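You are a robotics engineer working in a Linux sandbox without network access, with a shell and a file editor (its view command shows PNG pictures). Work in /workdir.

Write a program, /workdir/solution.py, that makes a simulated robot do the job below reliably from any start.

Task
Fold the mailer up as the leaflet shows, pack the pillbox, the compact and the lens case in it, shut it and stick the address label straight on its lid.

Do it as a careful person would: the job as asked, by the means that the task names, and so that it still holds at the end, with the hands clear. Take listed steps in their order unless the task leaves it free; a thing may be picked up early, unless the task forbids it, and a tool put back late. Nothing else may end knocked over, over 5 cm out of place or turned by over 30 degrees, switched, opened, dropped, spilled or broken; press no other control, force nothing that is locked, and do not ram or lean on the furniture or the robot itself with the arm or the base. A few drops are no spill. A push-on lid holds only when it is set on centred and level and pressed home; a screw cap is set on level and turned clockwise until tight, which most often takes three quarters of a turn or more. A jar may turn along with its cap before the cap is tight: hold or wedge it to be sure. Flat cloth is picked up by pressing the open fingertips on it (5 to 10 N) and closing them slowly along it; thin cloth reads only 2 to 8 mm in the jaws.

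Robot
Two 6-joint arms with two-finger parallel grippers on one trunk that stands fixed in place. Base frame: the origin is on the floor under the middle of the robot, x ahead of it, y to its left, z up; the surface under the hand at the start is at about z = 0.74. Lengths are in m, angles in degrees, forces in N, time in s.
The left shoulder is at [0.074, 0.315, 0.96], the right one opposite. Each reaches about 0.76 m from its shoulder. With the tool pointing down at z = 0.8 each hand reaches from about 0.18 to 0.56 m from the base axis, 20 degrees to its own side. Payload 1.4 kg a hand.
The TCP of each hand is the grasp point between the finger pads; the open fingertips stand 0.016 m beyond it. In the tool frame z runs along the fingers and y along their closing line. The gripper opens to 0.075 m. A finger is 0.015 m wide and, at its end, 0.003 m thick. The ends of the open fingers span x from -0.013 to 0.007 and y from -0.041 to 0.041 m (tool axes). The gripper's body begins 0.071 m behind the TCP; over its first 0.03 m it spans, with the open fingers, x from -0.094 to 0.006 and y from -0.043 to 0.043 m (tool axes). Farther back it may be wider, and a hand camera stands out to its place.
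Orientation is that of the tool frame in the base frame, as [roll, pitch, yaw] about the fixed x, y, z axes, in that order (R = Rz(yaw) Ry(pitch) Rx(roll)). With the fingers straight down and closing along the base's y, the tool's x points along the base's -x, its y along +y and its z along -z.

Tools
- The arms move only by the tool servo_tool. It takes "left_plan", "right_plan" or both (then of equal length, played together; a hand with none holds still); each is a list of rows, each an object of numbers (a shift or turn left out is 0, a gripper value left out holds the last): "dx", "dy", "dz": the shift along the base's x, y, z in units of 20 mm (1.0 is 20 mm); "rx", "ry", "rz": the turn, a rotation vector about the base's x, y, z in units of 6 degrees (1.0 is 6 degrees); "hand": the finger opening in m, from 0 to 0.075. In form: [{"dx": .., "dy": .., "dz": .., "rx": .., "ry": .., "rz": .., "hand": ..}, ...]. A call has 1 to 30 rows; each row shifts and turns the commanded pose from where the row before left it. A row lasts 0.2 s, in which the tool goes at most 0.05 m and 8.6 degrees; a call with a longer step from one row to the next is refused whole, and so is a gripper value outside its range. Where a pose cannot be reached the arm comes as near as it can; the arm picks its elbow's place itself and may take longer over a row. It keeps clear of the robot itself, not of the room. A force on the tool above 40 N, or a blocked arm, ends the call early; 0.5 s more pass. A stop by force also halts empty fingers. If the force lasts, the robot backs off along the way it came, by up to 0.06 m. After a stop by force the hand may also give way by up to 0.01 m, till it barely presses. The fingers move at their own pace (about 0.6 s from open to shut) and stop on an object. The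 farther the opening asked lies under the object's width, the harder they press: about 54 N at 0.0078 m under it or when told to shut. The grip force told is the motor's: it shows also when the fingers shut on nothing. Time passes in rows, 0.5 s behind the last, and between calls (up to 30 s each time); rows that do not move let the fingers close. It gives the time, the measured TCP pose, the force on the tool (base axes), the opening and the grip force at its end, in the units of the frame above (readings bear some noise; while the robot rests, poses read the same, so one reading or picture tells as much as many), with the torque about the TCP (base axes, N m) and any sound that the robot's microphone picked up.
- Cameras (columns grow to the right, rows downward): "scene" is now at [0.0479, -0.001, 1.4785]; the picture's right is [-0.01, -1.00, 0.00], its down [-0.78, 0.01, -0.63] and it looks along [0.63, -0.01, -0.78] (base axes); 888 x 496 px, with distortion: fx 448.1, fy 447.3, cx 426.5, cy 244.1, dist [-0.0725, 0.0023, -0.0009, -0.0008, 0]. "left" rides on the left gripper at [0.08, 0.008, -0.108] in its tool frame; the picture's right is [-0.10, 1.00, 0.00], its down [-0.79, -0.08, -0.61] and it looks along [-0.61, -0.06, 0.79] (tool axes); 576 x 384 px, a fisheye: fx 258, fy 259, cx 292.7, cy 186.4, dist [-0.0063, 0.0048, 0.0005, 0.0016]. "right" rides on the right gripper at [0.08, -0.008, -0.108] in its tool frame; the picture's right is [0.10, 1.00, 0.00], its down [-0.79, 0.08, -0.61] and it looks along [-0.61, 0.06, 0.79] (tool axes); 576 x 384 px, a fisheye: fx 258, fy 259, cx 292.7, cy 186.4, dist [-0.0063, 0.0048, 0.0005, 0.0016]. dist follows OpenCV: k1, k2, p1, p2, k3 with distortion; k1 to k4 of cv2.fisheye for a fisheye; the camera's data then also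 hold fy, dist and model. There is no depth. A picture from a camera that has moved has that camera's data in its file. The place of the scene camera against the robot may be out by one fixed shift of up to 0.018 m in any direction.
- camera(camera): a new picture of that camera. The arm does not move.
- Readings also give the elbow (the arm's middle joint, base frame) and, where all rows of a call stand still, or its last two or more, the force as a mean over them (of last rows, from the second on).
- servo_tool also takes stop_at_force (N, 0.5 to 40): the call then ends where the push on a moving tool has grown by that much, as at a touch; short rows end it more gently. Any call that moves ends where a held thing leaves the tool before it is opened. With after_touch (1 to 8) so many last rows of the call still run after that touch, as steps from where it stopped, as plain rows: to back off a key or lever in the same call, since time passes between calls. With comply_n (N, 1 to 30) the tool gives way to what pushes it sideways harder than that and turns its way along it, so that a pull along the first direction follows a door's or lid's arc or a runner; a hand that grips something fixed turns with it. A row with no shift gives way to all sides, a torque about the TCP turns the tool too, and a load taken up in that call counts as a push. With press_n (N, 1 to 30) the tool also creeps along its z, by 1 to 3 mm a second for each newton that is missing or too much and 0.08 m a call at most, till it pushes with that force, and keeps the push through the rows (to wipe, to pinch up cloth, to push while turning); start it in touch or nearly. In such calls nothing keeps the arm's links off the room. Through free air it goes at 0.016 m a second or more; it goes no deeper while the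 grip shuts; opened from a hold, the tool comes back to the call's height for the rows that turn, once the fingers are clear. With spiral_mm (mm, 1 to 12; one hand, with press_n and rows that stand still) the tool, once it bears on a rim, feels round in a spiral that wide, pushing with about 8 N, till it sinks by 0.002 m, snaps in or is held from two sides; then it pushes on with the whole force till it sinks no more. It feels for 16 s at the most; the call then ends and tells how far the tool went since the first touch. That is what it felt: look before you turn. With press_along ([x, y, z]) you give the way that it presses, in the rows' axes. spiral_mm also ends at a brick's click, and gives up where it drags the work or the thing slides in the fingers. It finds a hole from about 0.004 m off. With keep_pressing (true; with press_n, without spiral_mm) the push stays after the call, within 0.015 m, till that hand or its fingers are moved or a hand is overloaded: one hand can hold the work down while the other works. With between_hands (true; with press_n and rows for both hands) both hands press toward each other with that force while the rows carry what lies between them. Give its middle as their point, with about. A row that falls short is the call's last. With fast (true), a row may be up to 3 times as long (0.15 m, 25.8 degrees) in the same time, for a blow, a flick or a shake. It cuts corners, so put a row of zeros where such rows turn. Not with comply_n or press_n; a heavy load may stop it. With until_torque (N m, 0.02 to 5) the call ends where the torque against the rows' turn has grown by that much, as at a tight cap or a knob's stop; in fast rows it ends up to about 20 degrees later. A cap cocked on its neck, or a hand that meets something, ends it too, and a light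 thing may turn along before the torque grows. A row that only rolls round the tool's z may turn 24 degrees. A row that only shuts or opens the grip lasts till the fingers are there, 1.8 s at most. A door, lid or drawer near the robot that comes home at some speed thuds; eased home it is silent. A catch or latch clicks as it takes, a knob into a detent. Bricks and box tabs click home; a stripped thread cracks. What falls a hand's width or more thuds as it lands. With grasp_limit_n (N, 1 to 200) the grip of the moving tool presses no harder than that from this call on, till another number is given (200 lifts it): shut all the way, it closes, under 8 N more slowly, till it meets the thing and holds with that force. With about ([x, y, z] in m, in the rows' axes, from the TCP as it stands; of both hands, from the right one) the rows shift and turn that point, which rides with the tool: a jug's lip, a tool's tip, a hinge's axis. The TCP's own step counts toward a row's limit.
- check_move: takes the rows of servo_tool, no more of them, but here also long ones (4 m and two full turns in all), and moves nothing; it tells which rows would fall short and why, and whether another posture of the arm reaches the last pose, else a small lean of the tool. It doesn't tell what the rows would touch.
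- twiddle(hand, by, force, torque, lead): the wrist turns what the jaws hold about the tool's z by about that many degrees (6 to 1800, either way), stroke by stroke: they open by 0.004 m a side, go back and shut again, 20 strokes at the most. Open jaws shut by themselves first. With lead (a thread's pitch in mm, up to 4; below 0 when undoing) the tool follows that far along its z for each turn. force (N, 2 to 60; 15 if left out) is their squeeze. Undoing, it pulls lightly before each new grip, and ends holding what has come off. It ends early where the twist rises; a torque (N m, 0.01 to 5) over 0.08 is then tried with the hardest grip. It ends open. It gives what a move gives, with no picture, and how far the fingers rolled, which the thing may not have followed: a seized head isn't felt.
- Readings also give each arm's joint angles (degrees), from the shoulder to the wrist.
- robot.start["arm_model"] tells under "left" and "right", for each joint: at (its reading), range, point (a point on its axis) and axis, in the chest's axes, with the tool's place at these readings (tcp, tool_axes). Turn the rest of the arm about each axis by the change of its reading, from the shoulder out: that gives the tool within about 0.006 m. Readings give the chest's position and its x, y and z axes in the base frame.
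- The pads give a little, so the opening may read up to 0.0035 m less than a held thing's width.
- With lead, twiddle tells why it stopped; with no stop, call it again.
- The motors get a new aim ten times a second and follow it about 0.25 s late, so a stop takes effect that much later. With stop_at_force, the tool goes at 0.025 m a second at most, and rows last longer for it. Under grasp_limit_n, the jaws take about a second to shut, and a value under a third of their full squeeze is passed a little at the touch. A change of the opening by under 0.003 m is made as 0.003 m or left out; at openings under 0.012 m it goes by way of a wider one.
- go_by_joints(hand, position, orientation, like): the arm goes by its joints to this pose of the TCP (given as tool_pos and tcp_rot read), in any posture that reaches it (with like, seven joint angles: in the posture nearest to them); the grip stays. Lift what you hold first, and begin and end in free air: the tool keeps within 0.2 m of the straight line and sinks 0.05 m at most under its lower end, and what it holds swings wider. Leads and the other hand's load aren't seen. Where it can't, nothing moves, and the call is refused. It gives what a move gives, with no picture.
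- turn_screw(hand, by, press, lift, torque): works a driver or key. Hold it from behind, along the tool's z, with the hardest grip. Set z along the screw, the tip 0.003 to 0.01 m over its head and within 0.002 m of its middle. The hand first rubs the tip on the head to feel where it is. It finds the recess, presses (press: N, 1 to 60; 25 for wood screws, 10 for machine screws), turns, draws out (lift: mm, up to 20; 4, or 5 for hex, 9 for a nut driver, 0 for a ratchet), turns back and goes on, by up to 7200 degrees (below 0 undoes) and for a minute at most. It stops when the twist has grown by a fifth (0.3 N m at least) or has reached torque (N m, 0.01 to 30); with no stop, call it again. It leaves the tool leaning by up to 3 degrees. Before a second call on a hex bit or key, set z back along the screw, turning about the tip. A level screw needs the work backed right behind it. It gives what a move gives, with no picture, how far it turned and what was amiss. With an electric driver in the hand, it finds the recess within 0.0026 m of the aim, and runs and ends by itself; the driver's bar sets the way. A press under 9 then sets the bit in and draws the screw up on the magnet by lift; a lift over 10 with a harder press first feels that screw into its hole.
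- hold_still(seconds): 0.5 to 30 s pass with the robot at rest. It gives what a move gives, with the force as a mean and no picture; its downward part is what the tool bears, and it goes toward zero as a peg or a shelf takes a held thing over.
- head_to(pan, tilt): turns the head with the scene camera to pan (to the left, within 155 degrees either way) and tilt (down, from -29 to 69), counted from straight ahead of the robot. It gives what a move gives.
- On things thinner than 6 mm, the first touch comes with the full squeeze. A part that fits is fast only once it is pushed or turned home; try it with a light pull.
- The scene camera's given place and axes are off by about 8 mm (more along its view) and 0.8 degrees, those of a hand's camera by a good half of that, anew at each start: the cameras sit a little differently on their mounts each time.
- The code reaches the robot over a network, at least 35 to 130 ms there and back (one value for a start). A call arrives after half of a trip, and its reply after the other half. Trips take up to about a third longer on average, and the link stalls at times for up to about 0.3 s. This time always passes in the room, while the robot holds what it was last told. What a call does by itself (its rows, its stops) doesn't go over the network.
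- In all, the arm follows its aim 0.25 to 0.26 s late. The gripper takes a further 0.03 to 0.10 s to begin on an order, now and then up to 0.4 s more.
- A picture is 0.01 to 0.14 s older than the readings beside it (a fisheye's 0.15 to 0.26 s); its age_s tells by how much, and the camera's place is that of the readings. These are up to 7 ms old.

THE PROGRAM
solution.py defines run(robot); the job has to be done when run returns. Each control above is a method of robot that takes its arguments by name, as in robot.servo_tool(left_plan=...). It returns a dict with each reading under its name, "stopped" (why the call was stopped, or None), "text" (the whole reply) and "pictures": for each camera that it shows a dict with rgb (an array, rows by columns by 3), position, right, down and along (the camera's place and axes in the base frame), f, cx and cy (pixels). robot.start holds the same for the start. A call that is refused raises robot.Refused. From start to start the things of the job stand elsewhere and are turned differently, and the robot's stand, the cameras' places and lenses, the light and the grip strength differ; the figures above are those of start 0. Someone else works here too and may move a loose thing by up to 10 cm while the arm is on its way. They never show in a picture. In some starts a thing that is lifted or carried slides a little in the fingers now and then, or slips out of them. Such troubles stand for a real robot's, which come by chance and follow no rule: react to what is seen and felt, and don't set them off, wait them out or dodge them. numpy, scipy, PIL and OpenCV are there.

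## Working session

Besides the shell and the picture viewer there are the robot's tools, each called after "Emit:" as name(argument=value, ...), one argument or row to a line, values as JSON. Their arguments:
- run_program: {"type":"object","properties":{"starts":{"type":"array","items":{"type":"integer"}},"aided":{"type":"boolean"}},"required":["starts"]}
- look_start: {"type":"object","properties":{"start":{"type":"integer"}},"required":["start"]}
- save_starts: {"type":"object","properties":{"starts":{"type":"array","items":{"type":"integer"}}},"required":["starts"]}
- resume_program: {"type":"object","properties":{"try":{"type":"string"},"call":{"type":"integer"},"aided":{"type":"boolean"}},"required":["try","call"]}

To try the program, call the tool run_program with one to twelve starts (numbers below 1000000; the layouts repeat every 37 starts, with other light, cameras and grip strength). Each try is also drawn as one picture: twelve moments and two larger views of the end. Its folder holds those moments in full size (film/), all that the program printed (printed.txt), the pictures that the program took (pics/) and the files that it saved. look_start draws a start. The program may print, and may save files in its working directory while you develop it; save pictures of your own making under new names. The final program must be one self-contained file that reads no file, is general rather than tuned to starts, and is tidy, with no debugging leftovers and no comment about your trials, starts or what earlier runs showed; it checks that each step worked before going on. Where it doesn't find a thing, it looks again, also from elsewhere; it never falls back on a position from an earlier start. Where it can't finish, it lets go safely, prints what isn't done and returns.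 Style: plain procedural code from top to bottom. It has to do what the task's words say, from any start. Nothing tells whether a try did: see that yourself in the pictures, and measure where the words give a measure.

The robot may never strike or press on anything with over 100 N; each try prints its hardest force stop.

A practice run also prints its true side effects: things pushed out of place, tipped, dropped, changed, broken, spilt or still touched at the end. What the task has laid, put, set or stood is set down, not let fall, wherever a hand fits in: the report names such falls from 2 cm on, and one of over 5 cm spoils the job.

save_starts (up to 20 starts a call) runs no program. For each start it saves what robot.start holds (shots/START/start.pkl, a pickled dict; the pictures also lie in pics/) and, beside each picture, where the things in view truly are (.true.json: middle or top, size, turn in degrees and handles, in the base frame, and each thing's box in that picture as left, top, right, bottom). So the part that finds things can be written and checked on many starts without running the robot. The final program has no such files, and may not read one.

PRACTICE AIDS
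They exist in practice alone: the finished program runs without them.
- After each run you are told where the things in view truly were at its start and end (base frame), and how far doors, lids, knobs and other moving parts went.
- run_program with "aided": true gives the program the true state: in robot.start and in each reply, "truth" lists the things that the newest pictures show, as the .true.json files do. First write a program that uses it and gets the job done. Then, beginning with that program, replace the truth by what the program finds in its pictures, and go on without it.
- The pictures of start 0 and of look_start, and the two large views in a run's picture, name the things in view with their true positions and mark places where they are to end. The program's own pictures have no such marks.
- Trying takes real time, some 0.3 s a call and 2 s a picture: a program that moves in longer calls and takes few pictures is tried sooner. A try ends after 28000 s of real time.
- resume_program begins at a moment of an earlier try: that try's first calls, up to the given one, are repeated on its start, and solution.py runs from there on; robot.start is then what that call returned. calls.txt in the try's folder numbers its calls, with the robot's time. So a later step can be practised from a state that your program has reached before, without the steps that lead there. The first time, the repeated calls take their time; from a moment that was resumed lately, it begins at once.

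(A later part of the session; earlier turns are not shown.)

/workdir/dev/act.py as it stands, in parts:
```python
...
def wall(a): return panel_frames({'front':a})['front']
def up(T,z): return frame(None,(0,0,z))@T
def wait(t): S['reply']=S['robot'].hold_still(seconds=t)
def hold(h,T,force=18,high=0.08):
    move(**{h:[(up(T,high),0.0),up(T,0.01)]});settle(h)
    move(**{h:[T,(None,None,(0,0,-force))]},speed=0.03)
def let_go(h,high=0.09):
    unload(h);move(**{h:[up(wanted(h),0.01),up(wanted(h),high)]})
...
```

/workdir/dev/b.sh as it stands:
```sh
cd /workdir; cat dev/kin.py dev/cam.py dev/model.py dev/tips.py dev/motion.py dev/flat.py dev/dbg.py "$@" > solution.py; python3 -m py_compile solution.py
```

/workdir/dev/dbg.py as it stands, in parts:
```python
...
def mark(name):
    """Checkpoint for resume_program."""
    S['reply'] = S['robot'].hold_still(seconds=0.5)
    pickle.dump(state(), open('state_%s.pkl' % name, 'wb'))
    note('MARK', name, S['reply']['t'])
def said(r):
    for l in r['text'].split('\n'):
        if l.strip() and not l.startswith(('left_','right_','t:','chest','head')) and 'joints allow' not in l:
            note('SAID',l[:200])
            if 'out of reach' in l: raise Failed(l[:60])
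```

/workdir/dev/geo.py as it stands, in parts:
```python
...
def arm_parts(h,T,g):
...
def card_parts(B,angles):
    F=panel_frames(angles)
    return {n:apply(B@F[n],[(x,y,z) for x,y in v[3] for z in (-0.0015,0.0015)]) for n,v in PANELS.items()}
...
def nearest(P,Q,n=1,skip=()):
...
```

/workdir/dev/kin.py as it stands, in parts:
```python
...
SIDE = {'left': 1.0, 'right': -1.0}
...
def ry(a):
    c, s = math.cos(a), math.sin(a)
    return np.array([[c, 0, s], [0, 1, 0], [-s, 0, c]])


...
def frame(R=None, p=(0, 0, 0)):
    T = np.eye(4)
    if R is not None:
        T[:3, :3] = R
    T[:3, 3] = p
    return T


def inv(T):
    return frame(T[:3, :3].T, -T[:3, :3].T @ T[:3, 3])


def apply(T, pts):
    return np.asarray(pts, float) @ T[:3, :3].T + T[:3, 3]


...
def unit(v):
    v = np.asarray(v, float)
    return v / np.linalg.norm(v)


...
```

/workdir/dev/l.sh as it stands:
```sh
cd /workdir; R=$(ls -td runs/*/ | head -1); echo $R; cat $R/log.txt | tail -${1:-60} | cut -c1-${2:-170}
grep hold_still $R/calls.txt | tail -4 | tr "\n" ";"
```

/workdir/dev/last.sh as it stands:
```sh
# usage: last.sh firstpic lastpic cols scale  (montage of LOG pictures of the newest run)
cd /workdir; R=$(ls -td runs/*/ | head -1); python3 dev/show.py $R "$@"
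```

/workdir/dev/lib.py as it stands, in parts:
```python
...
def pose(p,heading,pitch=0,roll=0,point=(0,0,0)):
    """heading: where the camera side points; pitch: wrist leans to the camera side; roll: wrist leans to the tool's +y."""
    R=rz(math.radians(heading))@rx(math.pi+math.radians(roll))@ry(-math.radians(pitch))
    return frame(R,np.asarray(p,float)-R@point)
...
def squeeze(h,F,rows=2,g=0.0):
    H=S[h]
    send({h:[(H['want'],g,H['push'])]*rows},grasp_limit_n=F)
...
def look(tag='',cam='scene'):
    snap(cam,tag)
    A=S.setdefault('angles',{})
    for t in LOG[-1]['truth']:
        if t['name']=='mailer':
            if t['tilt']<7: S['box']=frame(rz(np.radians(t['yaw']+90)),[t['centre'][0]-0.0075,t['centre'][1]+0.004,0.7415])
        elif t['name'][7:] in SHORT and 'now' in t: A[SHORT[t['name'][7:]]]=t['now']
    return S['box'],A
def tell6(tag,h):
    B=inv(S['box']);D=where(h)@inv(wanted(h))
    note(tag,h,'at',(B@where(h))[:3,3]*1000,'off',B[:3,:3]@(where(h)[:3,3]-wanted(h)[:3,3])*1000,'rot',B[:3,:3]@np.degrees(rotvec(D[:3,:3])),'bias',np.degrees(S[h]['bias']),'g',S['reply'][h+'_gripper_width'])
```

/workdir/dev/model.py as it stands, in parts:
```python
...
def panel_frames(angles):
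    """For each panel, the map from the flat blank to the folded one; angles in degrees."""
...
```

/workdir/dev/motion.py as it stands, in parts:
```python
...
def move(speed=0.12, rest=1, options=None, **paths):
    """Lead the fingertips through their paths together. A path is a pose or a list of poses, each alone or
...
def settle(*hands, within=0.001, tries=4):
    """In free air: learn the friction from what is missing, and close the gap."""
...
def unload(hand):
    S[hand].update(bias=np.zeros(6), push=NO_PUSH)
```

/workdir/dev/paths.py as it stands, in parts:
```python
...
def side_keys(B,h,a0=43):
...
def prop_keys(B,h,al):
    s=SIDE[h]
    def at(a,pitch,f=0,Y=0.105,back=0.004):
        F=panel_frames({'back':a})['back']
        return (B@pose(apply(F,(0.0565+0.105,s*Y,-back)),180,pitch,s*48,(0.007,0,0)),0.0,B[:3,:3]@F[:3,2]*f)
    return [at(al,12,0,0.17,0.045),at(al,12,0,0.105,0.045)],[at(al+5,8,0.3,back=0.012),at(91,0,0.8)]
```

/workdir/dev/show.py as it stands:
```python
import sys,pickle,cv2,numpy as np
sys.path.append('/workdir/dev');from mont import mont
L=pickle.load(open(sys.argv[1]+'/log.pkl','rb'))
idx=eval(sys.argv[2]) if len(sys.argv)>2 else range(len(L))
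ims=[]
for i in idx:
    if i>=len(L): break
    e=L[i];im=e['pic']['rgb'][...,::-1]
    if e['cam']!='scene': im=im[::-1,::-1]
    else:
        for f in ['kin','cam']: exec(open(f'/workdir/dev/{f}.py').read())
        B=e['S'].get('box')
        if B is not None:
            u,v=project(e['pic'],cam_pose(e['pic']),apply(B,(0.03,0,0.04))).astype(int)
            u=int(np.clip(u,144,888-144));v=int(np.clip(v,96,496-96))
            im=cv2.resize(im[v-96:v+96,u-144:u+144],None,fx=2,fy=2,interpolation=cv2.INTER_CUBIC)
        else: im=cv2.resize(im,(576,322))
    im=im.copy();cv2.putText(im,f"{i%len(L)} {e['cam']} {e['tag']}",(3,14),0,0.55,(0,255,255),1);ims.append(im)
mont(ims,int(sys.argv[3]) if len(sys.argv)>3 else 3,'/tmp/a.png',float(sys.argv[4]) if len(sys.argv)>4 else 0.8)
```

View /tmp/a.png

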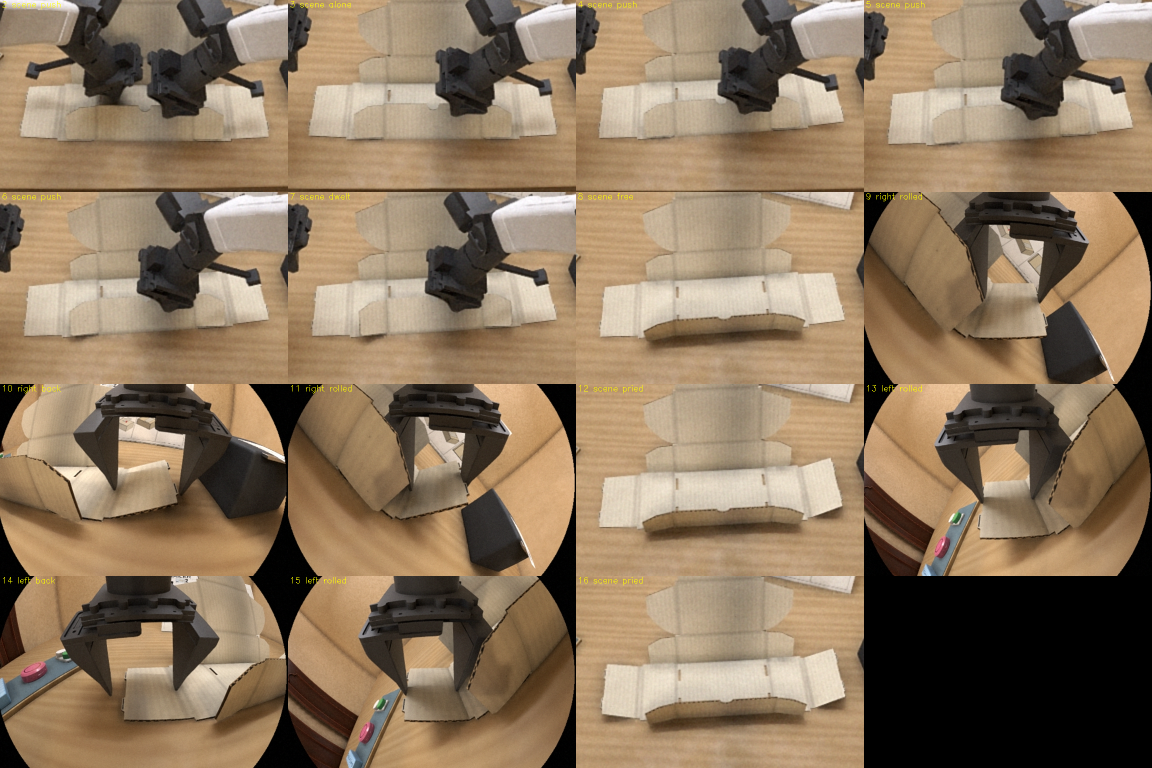

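```bash
cd /workdir; cat > dev/exp23.py <<'E'
FROM='035_start0/state_ears'
def work():
    B,A=look()
    h,o='right','left'
    hold(o,B@pose((0.005,0.04*SIDE[o],0.002),180,15,15*SIDE[o]),15,0.11);B,A=look('holder')
    def push(al,f,z=0):
        F=wall(al);return (up(B@pose(apply(F,(-0.0565-0.045,-0.06,-0.002)),180,20,-20,(-0.003,0,0)),z),0.0,B[:3,:3]@F[:3,2]*f)
    move(right=[push(55,0,0.06),push(58,0)]);settle(h)
    move(right=[push(80,1),push(95,2),push(108,5)],speed=0.04,rest=3);look('nudge');wait(5);look('dwelt');unload(h)
    move(right=[push(80,0),push(58,0),push(55,0,0.08)]);B,A=look('nudged')
    mark('nudged')
    a,b,c=side_keys(B,h,A['right inner'])
    move(**{h:[(k,0.0) for k in a]});settle(h)
    move(**{h:b+c[:2]},speed=0.05,rest=2);tell6('side',h);look('side',h)
    mark('raised')
    a,b=prop_keys(B,o,A['back'])
    let_go(o,0.11);move(**{o:[B@pose((0.02,0.19,0.14),180,15,35)]+a});look('behind')
    move(**{o:b},speed=0.05,rest=2);tell6('prop',o);look('prop');look('prop',h)
    mark('propped')
    for k in c[2:]:
        move(**{h:k},speed=0.04,rest=2);tell6('side',h);look('side',h)
    unload(h)
    squeeze(h,200,3);tell6('pinched',h);look('pinched',h)
    mark('pinched')
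    move(**{h:[(None,None,(0,0,-15))]},rest=3);tell6('pushed',h);look('pushed',h)
    unload(h);move(**{h:[(None,0.025)]},rest=3);look('open',h)
E
sh dev/b.sh dev/lib.py dev/act.py dev/paths.py dev/exp23.py; rm /tmp/a.png
```

```text
(no output)
```

Emit:
resume_program(
  try="035_start0",
  call=287,
  aided=true,
)

```text
start 0: the program ran to its end; ended at 535 s after 48 calls; force stops 0; side effects: lp box right inner is still touched; picture: runs/039_start0/film.png
truly, at the start (base frame, m): mailer middle [0.463, 0.016, 0.741], turned -89.0 degrees; pillbox middle [0.403, 0.433, 0.759], turned 62.0 degrees; mailer inside top [0.467, 0.016, 0.743], turned -89.0 degrees; compact middle [0.474, 0.395, 0.758], turned 62.0 degrees; lens case middle [0.544, 0.357, 0.758], turned 62.0 degrees; address label middle [0.436, -0.342, 0.815], turned -82.0 degrees; label feeder middle [0.474, -0.336, 0.777], turned -82.0 degrees; mailer right inner wall middle [0.466, -0.173, 0.741], turned to 0.0 degrees (shut 90.0, open 0.0); mailer right wall top middle [0.465, -0.139, 0.741], turned to 0.0 degrees (shut 90.0, open 0.0); mailer right front ear middle [0.378, -0.095, 0.741], turned to -0.0 degrees (shut 90.0, open 0.0); lost property board middle [0.478, 0.392, 0.745], turned 62.0 degrees; mailer right outer wall middle [0.465, -0.104, 0.741], turned to -0.0 degrees (shut 90.0, open 0.0)
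truly, at the end (base frame, m): mailer middle [0.441, -0.018, 0.741], turned -67.0 degrees; pillbox middle [0.403, 0.433, 0.759], turned 62.0 degrees; mailer inside top [0.445, -0.016, 0.743], turned -67.0 degrees; compact middle [0.474, 0.395, 0.758], turned 62.0 degrees; lens case middle [0.544, 0.357, 0.758], turned 62.0 degrees; address label middle [0.436, -0.342, 0.815], turned -82.0 degrees; mailer left lid wing middle [0.474, 0.105, 0.858], turned to 6.7 degrees (shut 90.0, open 0.0); mailer right inner wall middle [0.46, -0.063, 0.799], turned to 96.2 degrees (shut 90.0, open 0.0); mailer right wall top middle [0.471, -0.09, 0.807], turned to 8.6 degrees (shut 90.0, open 0.0); mailer right outer wall middle [0.473, -0.095, 0.773], turned to 97.6 degrees (shut 90.0, open 0.0); mailer right back ear middle [0.51, -0.059, 0.774], turned to 141.8 degrees (shut 90.0, open 0.0); mailer right front ear middle [0.428, -0.104, 0.778], turned to 114.0 degrees (shut 90.0, open 0.0); mailer back wall middle [0.499, 0.007, 0.772], turned to 78.1 degrees (shut 90.0, open 0.0); mailer front wall middle [0.379, -0.043, 0.771], turned to 70.4 degrees (shut 90.0, open 0.0); mailer lid middle [0.515, 0.013, 0.857], turned to 1.0 degrees (shut 90.0, open 0.0); mailer left back ear middle [0.442, 0.081, 0.776], turned to 77.8 degrees (shut 90.0, open 0.0)
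truly, parts that move: mailer right inner wall turns from 90 (shut) to 0 (open) degrees: 0 at the start, 0 to 100.1 on the way, 96.2 at the end; mailer right wall top turns from 90 (shut) to 0 (open) degrees: 0 at the start, 0 to 11.7 on the way, 8.6 at the end; mailer right front ear turns from 90 (shut) to 0 (open) degrees: -0 at the start, -0 to 121.1 on the way, 114 at the end; mailer right outer wall turns from 90 (shut) to 0 (open) degrees: -0 at the start, -0 to 97.8 on the way, 97.6 at the end; mailer left inner wall turns from 90 (shut) to 0 (open) degrees: 43.4 at the start, 43.2 to 43.4 on the way, 43.2 at the end; mailer left front ear turns from 90 (shut) to 0 (open) degrees: 76.6 at the start, 76.5 to 76.6 on the way, 76.5 at the end; mailer left wall top turns from 90 (shut) to 0 (open) degrees: 1.3 at the start, 1.2 to 1.3 on the way, 1.2 at the end; mailer left outer wall turns from 90 (shut) to 0 (open) degrees: 0.6 at the start, 0 to 0.6 on the way, 0 at the end
```

```bash
cd /workdir; sh dev/l.sh 60 200 | sed 's/bias.*g / g /' | grep -v '| *$'; sh dev/last.sh "range(3,15)" 4 0.55
```

```text
runs/039_start0/
470   pic 0 scene  | liw=43 riw=42 lfe=77 rfe=72 ([0.426, -0.004, 0.741], -1.0, 0)
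479   pic 1 scene holder | lbe=78 fw=74 bw=66 rbe=81
489   pic 2 scene nudge | fw=93 ([0.433, -0.004, 0.741], 3.0, 0)
497   pic 4 scene nudged | fw=82
498 MARK nudged 498.0
511 side right at [  2.8 -83.8  68.8] off [  0.4 -13.3  13.6] rot [-3.9 -0.7 -0.3]  g 0.0382
511   pic 5 right side | riw=97 rwt=12 row=74 rfe=84 fw=75
513 MARK raised 512.8
522 prop left at [ 70.2 111.1  97.3] off [ 4.5  6.1 -7.7] rot [ 1.4 -1.   0.1]  g 0.0
522   pic 7 scene prop | llw=19 rbe=84 l=8 ([0.425, -0.001, 0.745], 9.0, 2)
524 MARK propped 523.9
525 side right at [  5.8 -87.4  68.1] off [ 3.7 -9.6 25.9] rot [-3.1 -1.3  0.3]  g 0.0297
525   pic 9 right side | llw=16 riw=99 rwt=10 row=77 rbe=87 l=6 ([0.424, -0.005, 0.745], 12.0, 3)
527 side right at [ 10.1 -84.4  68. ] off [11.1 -5.1 33.8] rot [-3.3 -3.   0.7]  g 0.022
527   pic 10 right side | llw=15 ([0.427, -0.007, 0.746], 15.0, 3)
528 side right at [ 10.9 -85.7  68.2] off [19.4 -4.9 41.2] rot [-3.2 -4.8  0.5]  g 0.0145
528   pic 11 right side | llw=13 ([0.43, -0.009, 0.746], 18.0, 3)
530 pinched right at [ 16.2 -76.8  67.8] off [31.1  0.5 40.7] rot [-1.2 -7.1  1. ]  g 0.0
530   pic 12 right pinched | row=80 rfe=86 rbe=95 l=4 ([0.436, -0.012, 0.745], 22.0, 2)
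531 MARK pinched 531.0
533 pushed right at [  1.6 -51.6  52.9] off [26.3 19.4 25.9] rot [ 3.4 -5.5  2.9]  g 0.0
533   pic 13 right pushed | riw=97 llw=7 row=98 rfe=121 rbe=143 bw=79 fw=73 l=1 ([0.436, -0.012, 0.741], 22.0, 0)
534   pic 14 right open | rfe=114 fw=70 ([0.441, -0.018, 0.741], 23.0, 0)
307 498.0 s hold_still;315 512.8 s hold_still;322 523.9 s hold_still;331 531.0 s hold_still;
```

View /tmp/a.png

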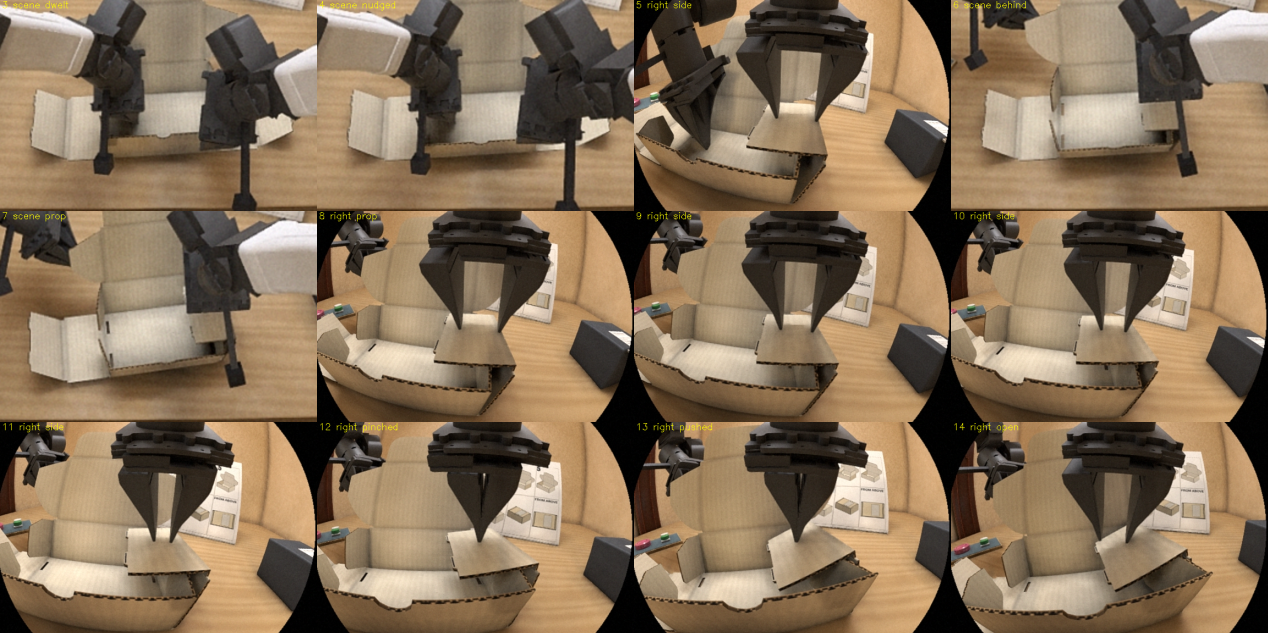

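```bash
cd /workdir; cat >> dev/paths.py <<'E'
def span(P,Q,heading,pitch,thick=0.0,x=0.005):
    """Pose and opening that put the fingertips at P (tool -y) and Q (tool +y)."""
    y=unit(Q-P);R0=pose((0,0,0),heading,0,0)[:3,:3]
    ax=unit(R0[:,0]-y*(R0[:,0]@y));R=np.c_[ax,y,np.cross(ax,y)]@ry(-math.radians(pitch))
    return frame(R,(P+Q)/2-R@(x,0,0)),np.linalg.norm(Q-P)-2*thick
def tee(B,h,front,back,fe,be,f=0,z=0):
    s=SIDE[h];F=panel_frames({'front':front,'back':back,h+' front ear':fe,h+' back ear':be})
    a=apply(F[h+' front ear'],(-0.108,s*0.130,0));b=apply(F[h+' back ear'],(0.108,s*0.130,0))
    T,g=span(*((a,b) if s>0 else (b,a)),180-90*s,0,0.002,0.002)
    return (up(B@T,z),g,(0,0,-f))
def vee(B,h,outer,top,inner,f=0,ri=0.035,ro=0.04,gap=0.0015,pitch=30,fo=0):
    s=SIDE[h];F=panel_frames({h+' outer':outer,h+' top':top,h+' inner':inner})
    a=apply(F[h+' inner'],(-0.002,s*(0.158+ri),-gap));b=apply(F[h+' outer'],(-0.002,s*(0.088+ro),-gap))
    T,g=span(*((a,b) if s>0 else (b,a)),180,pitch)
    return (B@T,g,B[:3,:3]@(F[h+' inner'][:3,2]*f+F[h+' outer'][:3,2]*fo))
def raise_keys(B,h,a0):
    s=SIDE[h]
    def at(outer,top,inner,roll,g,f,r=0.037,gap=0.003,t=0.0):
        n=h+' inner';F=panel_frames({h+' outer':outer,h+' top':top,n:inner})[n]
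        p=apply(F,(-0.002,s*(0.158+r),-gap))
        return (B@pose(p,180,15+10*min(1,outer/60),s*roll,(0.005,-s*g/2,0)),g,B[:3,:3]@F[:3,:3]@(0,s*t,f))
    t=math.radians(a0)
    out=B@pose((-0.005,s*(0.169+0.0635*math.cos(t)),max(0.004,0.0635*math.sin(t)-0.018)),180,15,s*22,(0.005,0,0))
    lift=[at(0,0,a,30,0,1.5,0.047,0.005) for a in (35,52) if a>a0+3]
    return [up(out,0.09),out],lift+[at(0,3,74,24,0,2,0.032,0.007),at(15,8,72,26,0.014,2.5,0.033,0.006,0.4),at(35,10,72,32,0.045,2.5,0.035,0.005,0.4),at(50,10,76,40,0.062,2.5,0.035,t=0.5),at(62,10,84,46,0.058,2.7,0.033,t=0.5),
        vee(B,h,76,10,92,2.5,0.033,0.043,pitch=25,fo=1),vee(B,h,91,10,84,2.5,0.035,0.043,pitch=28,fo=3)]
E
cat > dev/t20.py <<'E'
exec(open('/workdir/dev/geo.py').read())
def up(T,z): return frame(None,(0,0,z))@T
exec(open('/workdir/dev/paths.py').read())
B=frame(None,(0.42,0,0.7415));h='right'
A={'front':74,'back':66,'left inner':43,'right inner':43,'left front ear':77,'left back ear':78}
for fr,ba in ((74,66),(82,80),(92,92)):
    k=tee(B,'left',fr,ba,77,78);A.update(front=fr,back=ba)
    Ph,q,mh=arm_parts('left',k[0],k[1]);print('tee',k[1],(inv(B)@k[0])[:3,3]*1000,k[0][:3,2]*100,np.degrees(mh),nearest(Ph,{k:v for k,v in card_parts(B,A).items() if 'ear' not in k},1))
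a,b=raise_keys(B,h,43)
for k in b+[vee(B,h,90,10,i,ro=0.036,ri=r) for i,r in ((100,0.035),(120,0.036),(145,0.036))]:
    P,q,m=arm_parts(h,k[0],k[1]);T=inv(B)@k[0]
    print(T[:3,3]*1000,T[:3,2]*100,'g%.3f'%k[1],nearest(P,card_parts(B,A),1,skip=('right inner','right outer','right top','right front ear','right back ear'))[0],'m%.0f'%np.degrees(m),nearest(P,Ph)[0],'Ymax %.3f'%max([-v[v[:,2]<0.82][:,1].min() for v in P.values() if (v[:,2]<0.82).any()]+[0]))
E
python3 dev/t20.py
```

```text
tee 0.061873166985103686 [ 4.3 92.7 63.3] [  5.1  -0.  -99.9] 36.17016623930104 [(40.1, 'f-1', 'front')]
tee 0.038368105120468524 [ 0.9 92.7 57.7] [   3.   -0. -100.] 35.893570192832335 [(5.5, 'm5', 'tuck')]
tee 0.017609189831661213 [-0.2 92.7 49.9] [  -0.    0. -100.] 35.0243335992389 [(0.0, 'j5', 'tuck')]
[   2.8 -191.5   35.1] [ 25.9  48.3 -83.7] g0.000 (67.7, 'rail', 'right wing') m58 (181.1, 'rail', 'm5') Ymax 0.236
[   2.8 -172.5   31.1] [ 25.9  39.3 -88.2] g0.000 (37.3, 'rail', 'right wing') m58 (153.2, 'rail', 'm5') Ymax 0.213
[   2.8 -165.4   50.7] [ 30.1  41.8 -85.7] g0.014 (39.2, 'rail', 'right wing') m56 (144.6, 'rail', 'm5') Ymax 0.199
[   2.7 -153.2   64.1] [ 35.6  49.5 -79.3] g0.045 (27.1, 'f+3', 'right wing') m51 (137.4, 'f+3', 'm5') Ymax 0.201
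[   2.6 -134.    62.4] [ 39.6  59.  -70.3] g0.062 (21.3, 'f+3', 'right wing') m46 (117.5, 'f+0', 'f+3') Ymax 0.221
[   2.5 -112.5   59. ] [ 42.3  65.2 -63. ] g0.058 (16.6, 'f+3', 'right wing') m43 (102.1, 'f+0', 'f+3') Ymax 0.206
[  2.5 -86.9  57.5] [ 42.3  64.5 -63.7] g0.041 (4.6, 'f+3', 'right wing') m44 (87.5, 'f+1', 'f-3') Ymax 0.175
[  2.4 -71.   57.6] [ 46.9  48.8 -73.6] g0.046 (6.7, 'f+3', 'right wing') m46 (62.0, 'f+2', 'f-4') Ymax 0.133
[  2.3 -72.8  49.8] [ 50.   47.  -72.7] g0.043 (7.5, 'f+3', 'right wing') m44 (66.1, 'f+3', 'f-4') Ymax 0.147
[  2.3 -74.8  44.3] [ 50.   30.9 -80.9] g0.033 (7.1, 'f+3', 'lid') m50 (54.6, 'rail', 'm5') Ymax 0.126
[  2.3 -80.1  39.4] [ 50.    8.5 -86.2] g0.019 (7.7, 'f+3', 'right wing') m58 (18.9, 'm5', 'm5') Ymax 0.107
```

```bash
cd /workdir; sed -i 's/(-0.108,s\*0.130,0));b=apply(F\[h+. back ear.\],(0.108,s\*0.130,0))/(-0.1075,s*0.131,0));b=apply(F[h+" back ear"],(0.110,s*0.126,0))/' dev/paths.py; python3 dev/t20.py | head -3
cat > dev/exp24.py <<'E'
FROM='035_start0/state_ears'
def work():
    B,A=look()
    h,o='right','left'
    def T(fr,ba,f=0,z=0): return tee(B,o,fr,ba,A[o+' front ear'],A[o+' back ear'],f,z)
    move(**{o:[T(A['front'],A['back'],0,0.06),T(A['front'],A['back'],0,0.008)]});settle(o);look('over',o);look('over',h)
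    move(**{o:[T(A['front'],A['back'],0,0.0),T(A['front'],A['back'],5)]},speed=0.02,rest=3);tell6('tee',o);look('on',o)
    move(**{o:[T(78,73,6),T(82,80,8)]},speed=0.02,rest=3);tell6('tee',o);look('half',o);look('half',h)
    mark('half')
    a,b=raise_keys(B,h,A['right inner'])
    move(**{h:[(k,0.0) for k in a]});settle(h)
    move(**{h:b[:-3]},speed=0.05,rest=2);tell6('side',h);look('side',h)
    for k in b[-3:]:
        move(**{h:k},speed=0.04,rest=2);tell6('side',h);look('side',h)
    move(**{o:[T(86,86,8),T(91,91,8)]},speed=0.02,rest=3);tell6('tee',o);look('full',o);look('full',h)
    mark('raised')
    for i,r in ((100,0.035),(120,0.036),(140,0.036)):
        move(**{h:vee(B,h,90,10,i,2.5,r,0.036,fo=2.5)},speed=0.04,rest=2);tell6('vee',h);look('vee',h)
    unload(h)
    squeeze(h,200,3);tell6('pinched',h);look('pinched',h)
    mark('pinched')
    move(**{h:[(None,None,(0,0,-15))]},rest=3);tell6('pushed',h);look('pushed',h)
    unload(h);move(**{h:[(None,0.025)]},rest=3);look('open',h)
E
sh dev/b.sh dev/lib.py dev/act.py dev/paths.py dev/exp24.py; rm /tmp/a.png
```

```text
tee 0.06522516674167089 [ 7.  92.4 63.3] [  5.5  -0.  -99.8] 36.210273372752624 [(38.1, 'f+0', 'back')]
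tee 0.04163775811363864 [ 3.5 92.4 58.2] [  6.4  -0.  -99.8] 38.38740640675027 [(9.7, 'm5', 'tuck')]
tee 0.02069150895752306 [ 2.2 92.4 50.7] [ 10.8  -0.  -99.4] 43.71174840823977 [(0.0, 'm5', 'tuck')]
```

Emit:
resume_program(
  try="035_start0",
  call=287,
  aided=true,
)

```text
start 0: the program ran to its end; ended at 516 s after 44 calls; force stops 0; side effects: lp box right inner is still touched; picture: runs/040_start0/film.png
truly, at the start (base frame, m): mailer middle [0.463, 0.016, 0.741], turned -89.0 degrees; pillbox middle [0.403, 0.433, 0.759], turned 62.0 degrees; mailer inside top [0.467, 0.016, 0.743], turned -89.0 degrees; compact middle [0.474, 0.395, 0.758], turned 62.0 degrees; lens case middle [0.544, 0.357, 0.758], turned 62.0 degrees; address label middle [0.436, -0.342, 0.815], turned -82.0 degrees; label feeder middle [0.474, -0.336, 0.777], turned -82.0 degrees; mailer right inner wall middle [0.466, -0.173, 0.741], turned to 0.0 degrees (shut 90.0, open 0.0); mailer right wall top middle [0.465, -0.139, 0.741], turned to 0.0 degrees (shut 90.0, open 0.0); mailer right front ear middle [0.378, -0.095, 0.741], turned to -0.0 degrees (shut 90.0, open 0.0); lost property board middle [0.478, 0.392, 0.745], turned 62.0 degrees; mailer right outer wall middle [0.465, -0.104, 0.741], turned to -0.0 degrees (shut 90.0, open 0.0)
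truly, at the end (base frame, m): mailer middle [0.442, 0.106, 0.742], turned -90.0 degrees; mailer inside top [0.446, 0.106, 0.743], turned -90.0 degrees; address label middle [0.436, -0.342, 0.815], turned -82.0 degrees; mailer right inner wall middle [0.441, -0.077, 0.761], turned to 39.4 degrees (shut 90.0, open 0.0); mailer front wall middle [0.376, 0.106, 0.771], turned to 72.8 degrees (shut 90.0, open 0.0); mailer right wall top middle [0.441, -0.049, 0.742], turned to -0.5 degrees (shut 90.0, open 0.0); mailer right front ear middle [0.399, 0.013, 0.777], turned to 71.9 degrees (shut 90.0, open 0.0); mailer right outer wall middle [0.441, -0.014, 0.742], turned to 0.0 degrees (shut 90.0, open 0.0); mailer back wall middle [0.507, 0.105, 0.772], turned to 74.0 degrees (shut 90.0, open 0.0); mailer left front ear middle [0.398, 0.203, 0.777], turned to 61.3 degrees (shut 90.0, open 0.0); mailer right back ear middle [0.482, 0.016, 0.777], turned to 80.7 degrees (shut 90.0, open 0.0); mailer left back ear middle [0.485, 0.2, 0.777], turned to 66.3 degrees (shut 90.0, open 0.0); mailer lid middle [0.532, 0.105, 0.855], turned to -1.0 degrees (shut 90.0, open 0.0); mailer left outer wall middle [0.442, 0.226, 0.742], turned to 0.3 degrees (shut 90.0, open 0.0); mailer right lid wing middle [0.531, 0.005, 0.855], turned to 1.2 degrees (shut 90.0, open 0.0); mailer left wall top middle [0.443, 0.26, 0.742], turned to 1.0 degrees (shut 90.0, open 0.0)
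truly, parts that move: mailer right inner wall turns from 90 (shut) to 0 (open) degrees: 0 at the start, 0 to 78.5 on the way, 39.4 at the end; mailer right wall top turns from 90 (shut) to 0 (open) degrees: 0 at the start, -0.6 to 5.7 on the way, -0.5 at the end; mailer right front ear turns from 90 (shut) to 0 (open) degrees: -0 at the start, -0 to 72.3 on the way, 71.9 at the end; mailer right outer wall turns from 90 (shut) to 0 (open) degrees: -0 at the start, -0.1 to 2.3 on the way, 0 at the end; mailer left inner wall turns from 90 (shut) to 0 (open) degrees: 43.4 at the start, 43.4 to 43.4 on the way, 43.4 at the end; mailer left front ear turns from 90 (shut) to 0 (open) degrees: 76.6 at the start, 60.3 to 76.6 on the way, 61.3 at the end; mailer left wall top turns from 90 (shut) to 0 (open) degrees: 1.3 at the start, 1 to 1.3 on the way, 1 at the end; mailer left outer wall turns from 90 (shut) to 0 (open) degrees: 0.6 at the start, 0.3 to 1 on the way, 0.3 at the end
```

```bash
cd /workdir; sh dev/l.sh 60 200 | sed 's/bias.*g / g /' | grep -v '| *$'; sh dev/last.sh "[1,3,4,5,6,8,9,10,11,13,15,17]" 4 0.55
```

```text
runs/040_start0/
470   pic 0 scene  | liw=43 riw=42 lfe=77 rfe=72 ([0.426, -0.004, 0.741], -1.0, 0)
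478   pic 1 left over | lbe=78 bw=66 fw=74
480 tee left at [ 5.8 91.5 62.4] off [-0.9 -1.1 -0.8] rot [-0.1  0.4  0. ]  g 0.0648
482 tee left at [ -4.5 100.8  50.8] off [-7.9  8.  -7.4] rot [1.7 1.6 0.3]  g 0.0415
482   pic 4 left half | lfe=60 lbe=63 bw=87 l=-3 ([0.426, -0.004, 0.742], -1.0, 0)
483 MARK half 483.3
494 side right at [   1.3 -129.4   60.2] off [-1.3  4.6 -2.1] rot [0.6 0.7 0.4]  g 0.062
494   pic 6 right side | lbe=66 bw=78 l=-1 ([0.435, 0.051, 0.742], -2.0, 0)
496 side right at [  -6.5 -167.9   51.1] off [-3.9 -0.2 -7.9] rot [-0.7  1.3 -0.4]  g 0.059
496   pic 7 right side | rbe=81 ([0.437, 0.054, 0.741], -2.0, 0)
498 side right at [ -10.8 -148.8   46.2] off [ -5.9  -3.6 -11.4] rot [-1.4  1.9 -0.4]  g 0.041
498   pic 8 right side | riw=44 row=2 ([0.44, 0.079, 0.741], -4.0, 0)
500 side right at [ -10.2 -152.6   47.8] off [-8.2  1.9 -9.8] rot [-0.4  1.2  1.4]  g 0.044
500   pic 9 right side | bw=77 ([0.442, 0.099, 0.743], -5.0, 1)
503 tee left at [-28.3  -0.6  29.6] off [-15.2   1.2 -22. ] rot [0.  3.7 0.3]  g 0.0295
504 MARK raised 504.5
506 vee right at [  -5.6 -177.1   40.4] off [-6.  -0.6 -9.4] rot [-1.1  1.4  0.5]  g 0.044
506   pic 12 right vee |  ([0.443, 0.099, 0.741], -4.0, 0)
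508 vee right at [  -8.8 -181.8   35.7] off [-5.3 -3.3 -8.6] rot [-1.3  1.1  0.6]  g 0.035
508   pic 13 right vee |  ([0.444, 0.102, 0.741], -4.0, 0)
510 vee right at [  -5.6 -189.3   36.3] off [-1.4 -3.6 -3.9] rot [-1.1  0.4  1. ]  g 0.0222
510   pic 14 right vee |  ([0.446, 0.107, 0.741], -4.0, 0)
512 pinched right at [   6.  -176.    52.8] off [11.8 14.8 12.6] rot [ 2.2 -2.1  1.7]  g 0.002
512   pic 15 right pinched | riw=73 rwt=6 row=-0 bw=75 ([0.443, 0.103, 0.742], 1.0, 0)
513 MARK pinched 513.0
515 pushed right at [ -10.4 -173.    48.6] off [ 8.9 12.7  8.4] rot [ 1.6 -1.3  1.8]  g 0.002
515   pic 16 right pushed | riw=78 rwt=0 ([0.444, 0.103, 0.742], 1.0, 0)
516   pic 17 right open | riw=39 ([0.442, 0.106, 0.742], 0.0, 0)
287 469.5 s hold_still;301 483.3 s hold_still;318 504.5 s hold_still;327 513.0 s hold_still;
```

View /tmp/a.png

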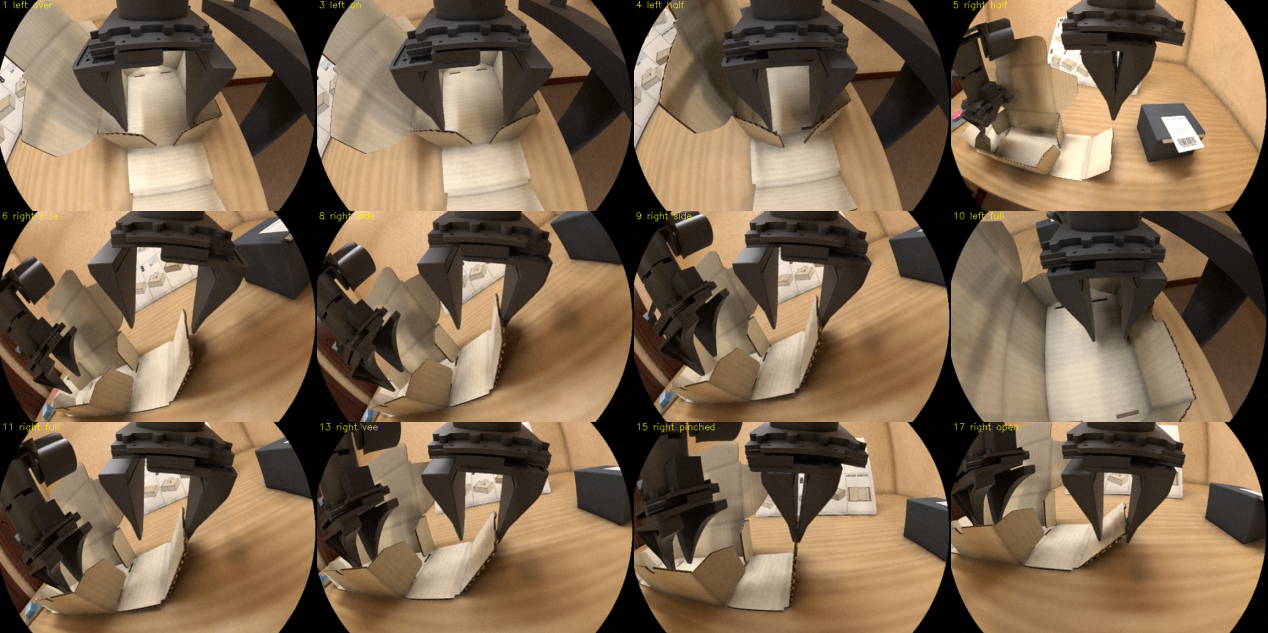

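```bash
cd /workdir; cat > dev/exp25.py <<'E'
FROM='035_start0/state_ears'
def work():
    B,A=look()
    h,o='right','left'
    def at(X,z,g=None,f=0,Y=0.086,pitch=30): return (B@pose((X,Y,z),180,pitch,0),g,(0,0,-f))
    move(left=[at(0.04,0.1,0.035,Y=0.09),at(0.045,0.035,Y=0.09)]);settle(o)
    squeeze(o,15,2);tell6('back ear',o);look('gripped',o)
    move(left=[at(0.035,0.022,f=1),at(0.028,0.006,f=6)],speed=0.03,rest=4);tell6('wiped',o);look('wiped',o);wait(3)
    unload(o);move(left=[(None,0.03)],rest=3,options=dict(grasp_limit_n=200));B,A=look('open',o)
    move(left=[at(0.01,0.03),at(-0.016,0.03)],speed=0.05);settle(o)
    squeeze(o,15,2);tell6('front ear',o);look('gripped',o)
    move(left=[at(-0.012,0.02,f=1),at(-0.008,0.008,f=6)],speed=0.03,rest=4);tell6('wiped',o);look('wiped',o);wait(3)
    unload(o);move(left=[(None,0.03)],rest=3,options=dict(grasp_limit_n=200));B,A=look('open',o)
    move(left=[at(0.014,0.018)],speed=0.05);settle(o)
    mark('both')
    squeeze(o,15,2);tell6('both',o);look('gripped',o);look('gripped',h)
    move(left=[at(0.014,0.002,f=4),at(0.014,0.002,f=15)],speed=0.03,rest=4);tell6('wiped',o);look('wiped',o);look('wiped',h);look('wiped')
    mark('wiped')
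E
sh dev/b.sh dev/lib.py dev/act.py dev/paths.py dev/exp25.py; rm /tmp/a.png
```

```text
(no output)
```

Emit:
resume_program(
  try="035_start0",
  call=287,
  aided=true,
)

```text
start 0: the program ran to its end; ended at 515 s after 36 calls; force stops 2, the hardest at 71 N; side effects: lp box is still touched; lp box left front ear is still touched; lp box left back ear is still touched; lp box left side is still touched; picture: runs/041_start0/film.png
truly, at the start (base frame, m): mailer middle [0.463, 0.016, 0.741], turned -89.0 degrees; pillbox middle [0.403, 0.433, 0.759], turned 62.0 degrees; mailer inside top [0.467, 0.016, 0.743], turned -89.0 degrees; compact middle [0.474, 0.395, 0.758], turned 62.0 degrees; lens case middle [0.544, 0.357, 0.758], turned 62.0 degrees; address label middle [0.436, -0.342, 0.815], turned -82.0 degrees; label feeder middle [0.474, -0.336, 0.777], turned -82.0 degrees; mailer right inner wall middle [0.466, -0.173, 0.741], turned to 0.0 degrees (shut 90.0, open 0.0); mailer right wall top middle [0.465, -0.139, 0.741], turned to 0.0 degrees (shut 90.0, open 0.0); mailer right front ear middle [0.378, -0.095, 0.741], turned to -0.0 degrees (shut 90.0, open 0.0); lost property board middle [0.478, 0.392, 0.745], turned 62.0 degrees; mailer right outer wall middle [0.465, -0.104, 0.741], turned to -0.0 degrees (shut 90.0, open 0.0)
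truly, at the end (base frame, m): mailer middle [0.438, -0.012, 0.743], turned -90.0 degrees; pillbox middle [0.403, 0.433, 0.759], turned 62.0 degrees; mailer inside top [0.442, -0.012, 0.745], turned -90.0 degrees; compact middle [0.474, 0.395, 0.758], turned 62.0 degrees; lens case middle [0.544, 0.357, 0.758], turned 62.0 degrees; address label middle [0.436, -0.342, 0.815], turned -82.0 degrees; mailer left outer wall middle [0.438, 0.108, 0.741], turned to 1.1 degrees (shut 90.0, open 0.0); mailer left back ear middle [0.473, 0.076, 0.774], turned to 85.1 degrees (shut 90.0, open 0.0); mailer left front ear middle [0.402, 0.076, 0.775], turned to 83.4 degrees (shut 90.0, open 0.0); mailer left wall top middle [0.438, 0.143, 0.742], turned to 1.1 degrees (shut 90.0, open 0.0); mailer left inner wall middle [0.438, 0.168, 0.763], turned to 42.8 degrees (shut 90.0, open 0.0); mailer back wall middle [0.498, -0.011, 0.775], turned to 84.6 degrees (shut 90.0, open 0.0); mailer front wall middle [0.377, -0.012, 0.774], turned to 81.5 degrees (shut 90.0, open 0.0); mailer left lid wing middle [0.506, 0.091, 0.859], turned to -0.5 degrees (shut 90.0, open 0.0); mailer lid middle [0.506, -0.01, 0.861], turned to -0.0 degrees (shut 90.0, open 0.0); mailer right inner wall middle [0.439, -0.193, 0.768], turned to 41.4 degrees (shut 90.0, open 0.0)
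truly, parts that move: mailer right inner wall turns from 90 (shut) to 0 (open) degrees: 0 at the start, 0 to 41.7 on the way, 41.4 at the end; mailer right wall top turns from 90 (shut) to 0 (open) degrees: 0 at the start, 0 to 1.1 on the way, 1.1 at the end; mailer right front ear turns from 90 (shut) to 0 (open) degrees: -0 at the start, -0 to 72.3 on the way, 72.3 at the end; mailer right outer wall turns from 90 (shut) to 0 (open) degrees: -0 at the start, -0 to 0.4 on the way, 0.4 at the end; mailer left inner wall turns from 90 (shut) to 0 (open) degrees: 43.4 at the start, 42.8 to 43.4 on the way, 42.8 at the end; mailer left front ear turns from 90 (shut) to 0 (open) degrees: 76.6 at the start, 76.5 to 90.9 on the way, 83.4 at the end; mailer left wall top turns from 90 (shut) to 0 (open) degrees: 1.3 at the start, 1.1 to 1.3 on the way, 1.1 at the end; mailer left outer wall turns from 90 (shut) to 0 (open) degrees: 0.6 at the start, 0 to 1.1 on the way, 1.1 at the end
```

```bash
cd /workdir; sh dev/l.sh 60 200 | sed 's/bias.*g / g /' | grep -v '| *$'; sh dev/last.sh "[1,2,4,5,7,8,9,10]" 4 0.6
```

```text
runs/041_start0/
470   pic 0 scene  | liw=43 riw=42 lfe=77 rfe=72 ([0.426, -0.004, 0.741], -1.0, 0)
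479 back ear left at [43.5 89.2 32.4] off [-1.5 -0.8 -2.6] rot [-0.1 -0.1 -0. ]  g 0.0025
479   pic 1 left gripped | lbe=89 bw=67 fw=74 ([0.427, -0.002, 0.742], -1.0, 0)
482 wiped left at [40.1 83.1 27.5] off [13.1 -0.9 21.5] rot [ 0.4 -3.4  0.5]  g 0.0025
482   pic 2 left wiped | lbe=91 bw=71 ([0.427, -0.003, 0.742], -2.0, 0)
487 SAID stops so far: 1, the hardest at 71 N
487 SAID stopped in row 2 (left hand): the force on the tool passed its limit at 71 N (the readings are from after the stop); the commanded pose is now the measured one
487 STOPPED stopped in row 2 (left hand): the force on the tool passed its limit at 71 N (the readings are from after the stop); the commanded pose is now the measured one
487   pic 3 left open | lbe=78 ([0.427, -0.003, 0.741], -2.0, 0)
489 SAID stops so far: 1, the hardest at 71 N
490 SAID stops so far: 1, the hardest at 71 N
491 SAID stops so far: 1, the hardest at 71 N
492 SAID stops so far: 1, the hardest at 71 N
493 SAID stops so far: 1, the hardest at 71 N
496 SAID stops so far: 1, the hardest at 71 N
496 front ear left at [-18.5  86.5  28.5] off [-2.5  0.5 -1.5] rot [0.2 0.6 0. ]  g 0.0025
496   pic 4 left gripped | lfe=91 ([0.425, -0.001, 0.741], -2.0, 0)
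498 SAID stops so far: 1, the hardest at 71 N
498 wiped left at [-6.3 84.3 11.7] off [-0.4  0.2  3.7] rot [ 0.2  0.3 -0.1]  g 0.0025
498   pic 5 left wiped | fw=92 ([0.426, -0.003, 0.741], -3.0, 0)
503 SAID stops so far: 2, the hardest at 71 N
503 SAID stopped in row 2 (left hand): the force on the tool passed its limit at 42 N (the readings are from after the stop); the commanded pose is now the measured one
503 STOPPED stopped in row 2 (left hand): the force on the tool passed its limit at 42 N (the readings are from after the stop); the commanded pose is now the measured one
503   pic 6 left open | lfe=77 fw=82 ([0.427, -0.004, 0.741], -3.0, 0)
505 SAID stops so far: 2, the hardest at 71 N
506 SAID stops so far: 2, the hardest at 71 N
507 SAID stops so far: 2, the hardest at 71 N
508 MARK both 507.8
511 SAID stops so far: 2, the hardest at 71 N
511 both left at [13.6 85.  17. ] off [-0.4 -1.  -1. ] rot [-0.4  0.  -0.2]  g 0.0025
511   pic 7 left gripped | lbe=87 lfe=85 ([0.428, -0.008, 0.741], -2.0, 0)
514 SAID stops so far: 2, the hardest at 71 N
514 wiped left at [13.8 86.6  1.9] off [-0.6 -3.1 -0.1] rot [-0.8 -0.1 -0.6]  g 0.0027
514   pic 9 left wiped | lbe=85 bw=85 ([0.438, -0.012, 0.743], 0.0, 1)
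515 MARK wiped 515.1
297 485.7 s hold_still;309 502.0 s hold_still;315 507.8 s hold_still;323 515.1 s hold_still;
```

View /tmp/a.png

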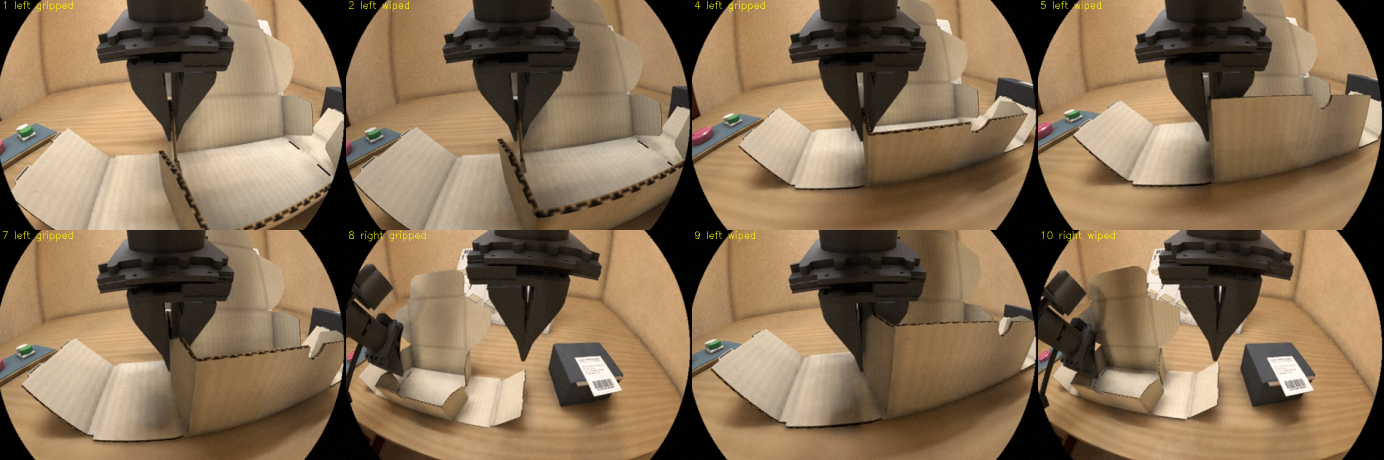

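```bash
cd /workdir; sed -i "s/'joints allow' not in l/'joints allow' not in l and 'stops so far' not in l/" dev/dbg.py; cat > dev/exp26.py <<'E'
FROM='041_start0/state_wiped'
def work():
    B,A=look()
    h,o='right','left'
    a,b=raise_keys(B,h,A['right inner'])
    move(**{h:[(k,0.0) for k in a]});settle(h)
    move(**{h:b[:-3]},speed=0.05,rest=2);tell6('side',h);look('side',h)
    for k in b[-3:]:
        move(**{h:k},speed=0.04,rest=2);tell6('side',h);look('side',h)
    look('raised')
    mark('raised')
    for i,r in ((100,0.035),(120,0.036),(140,0.036)):
        move(**{h:vee(B,h,90,10,i,2.5,r,0.036,fo=2.5)},speed=0.04,rest=2);tell6('vee',h);look('vee',h)
    unload(h)
    squeeze(h,200,3);tell6('pinched',h);look('pinched',h);look('pinched',o)
    mark('pinched')
    move(**{h:[(None,None,(0,0,-15))]},rest=3);tell6('pushed',h);look('pushed',h)
    unload(h);move(**{h:[(None,None)]},rest=3);move(**{h:[(None,0.025)]},rest=3);look('open',h)
E
sh dev/b.sh dev/lib.py dev/act.py dev/paths.py dev/exp26.py; rm /tmp/a.png
```

```text
(no output)
```

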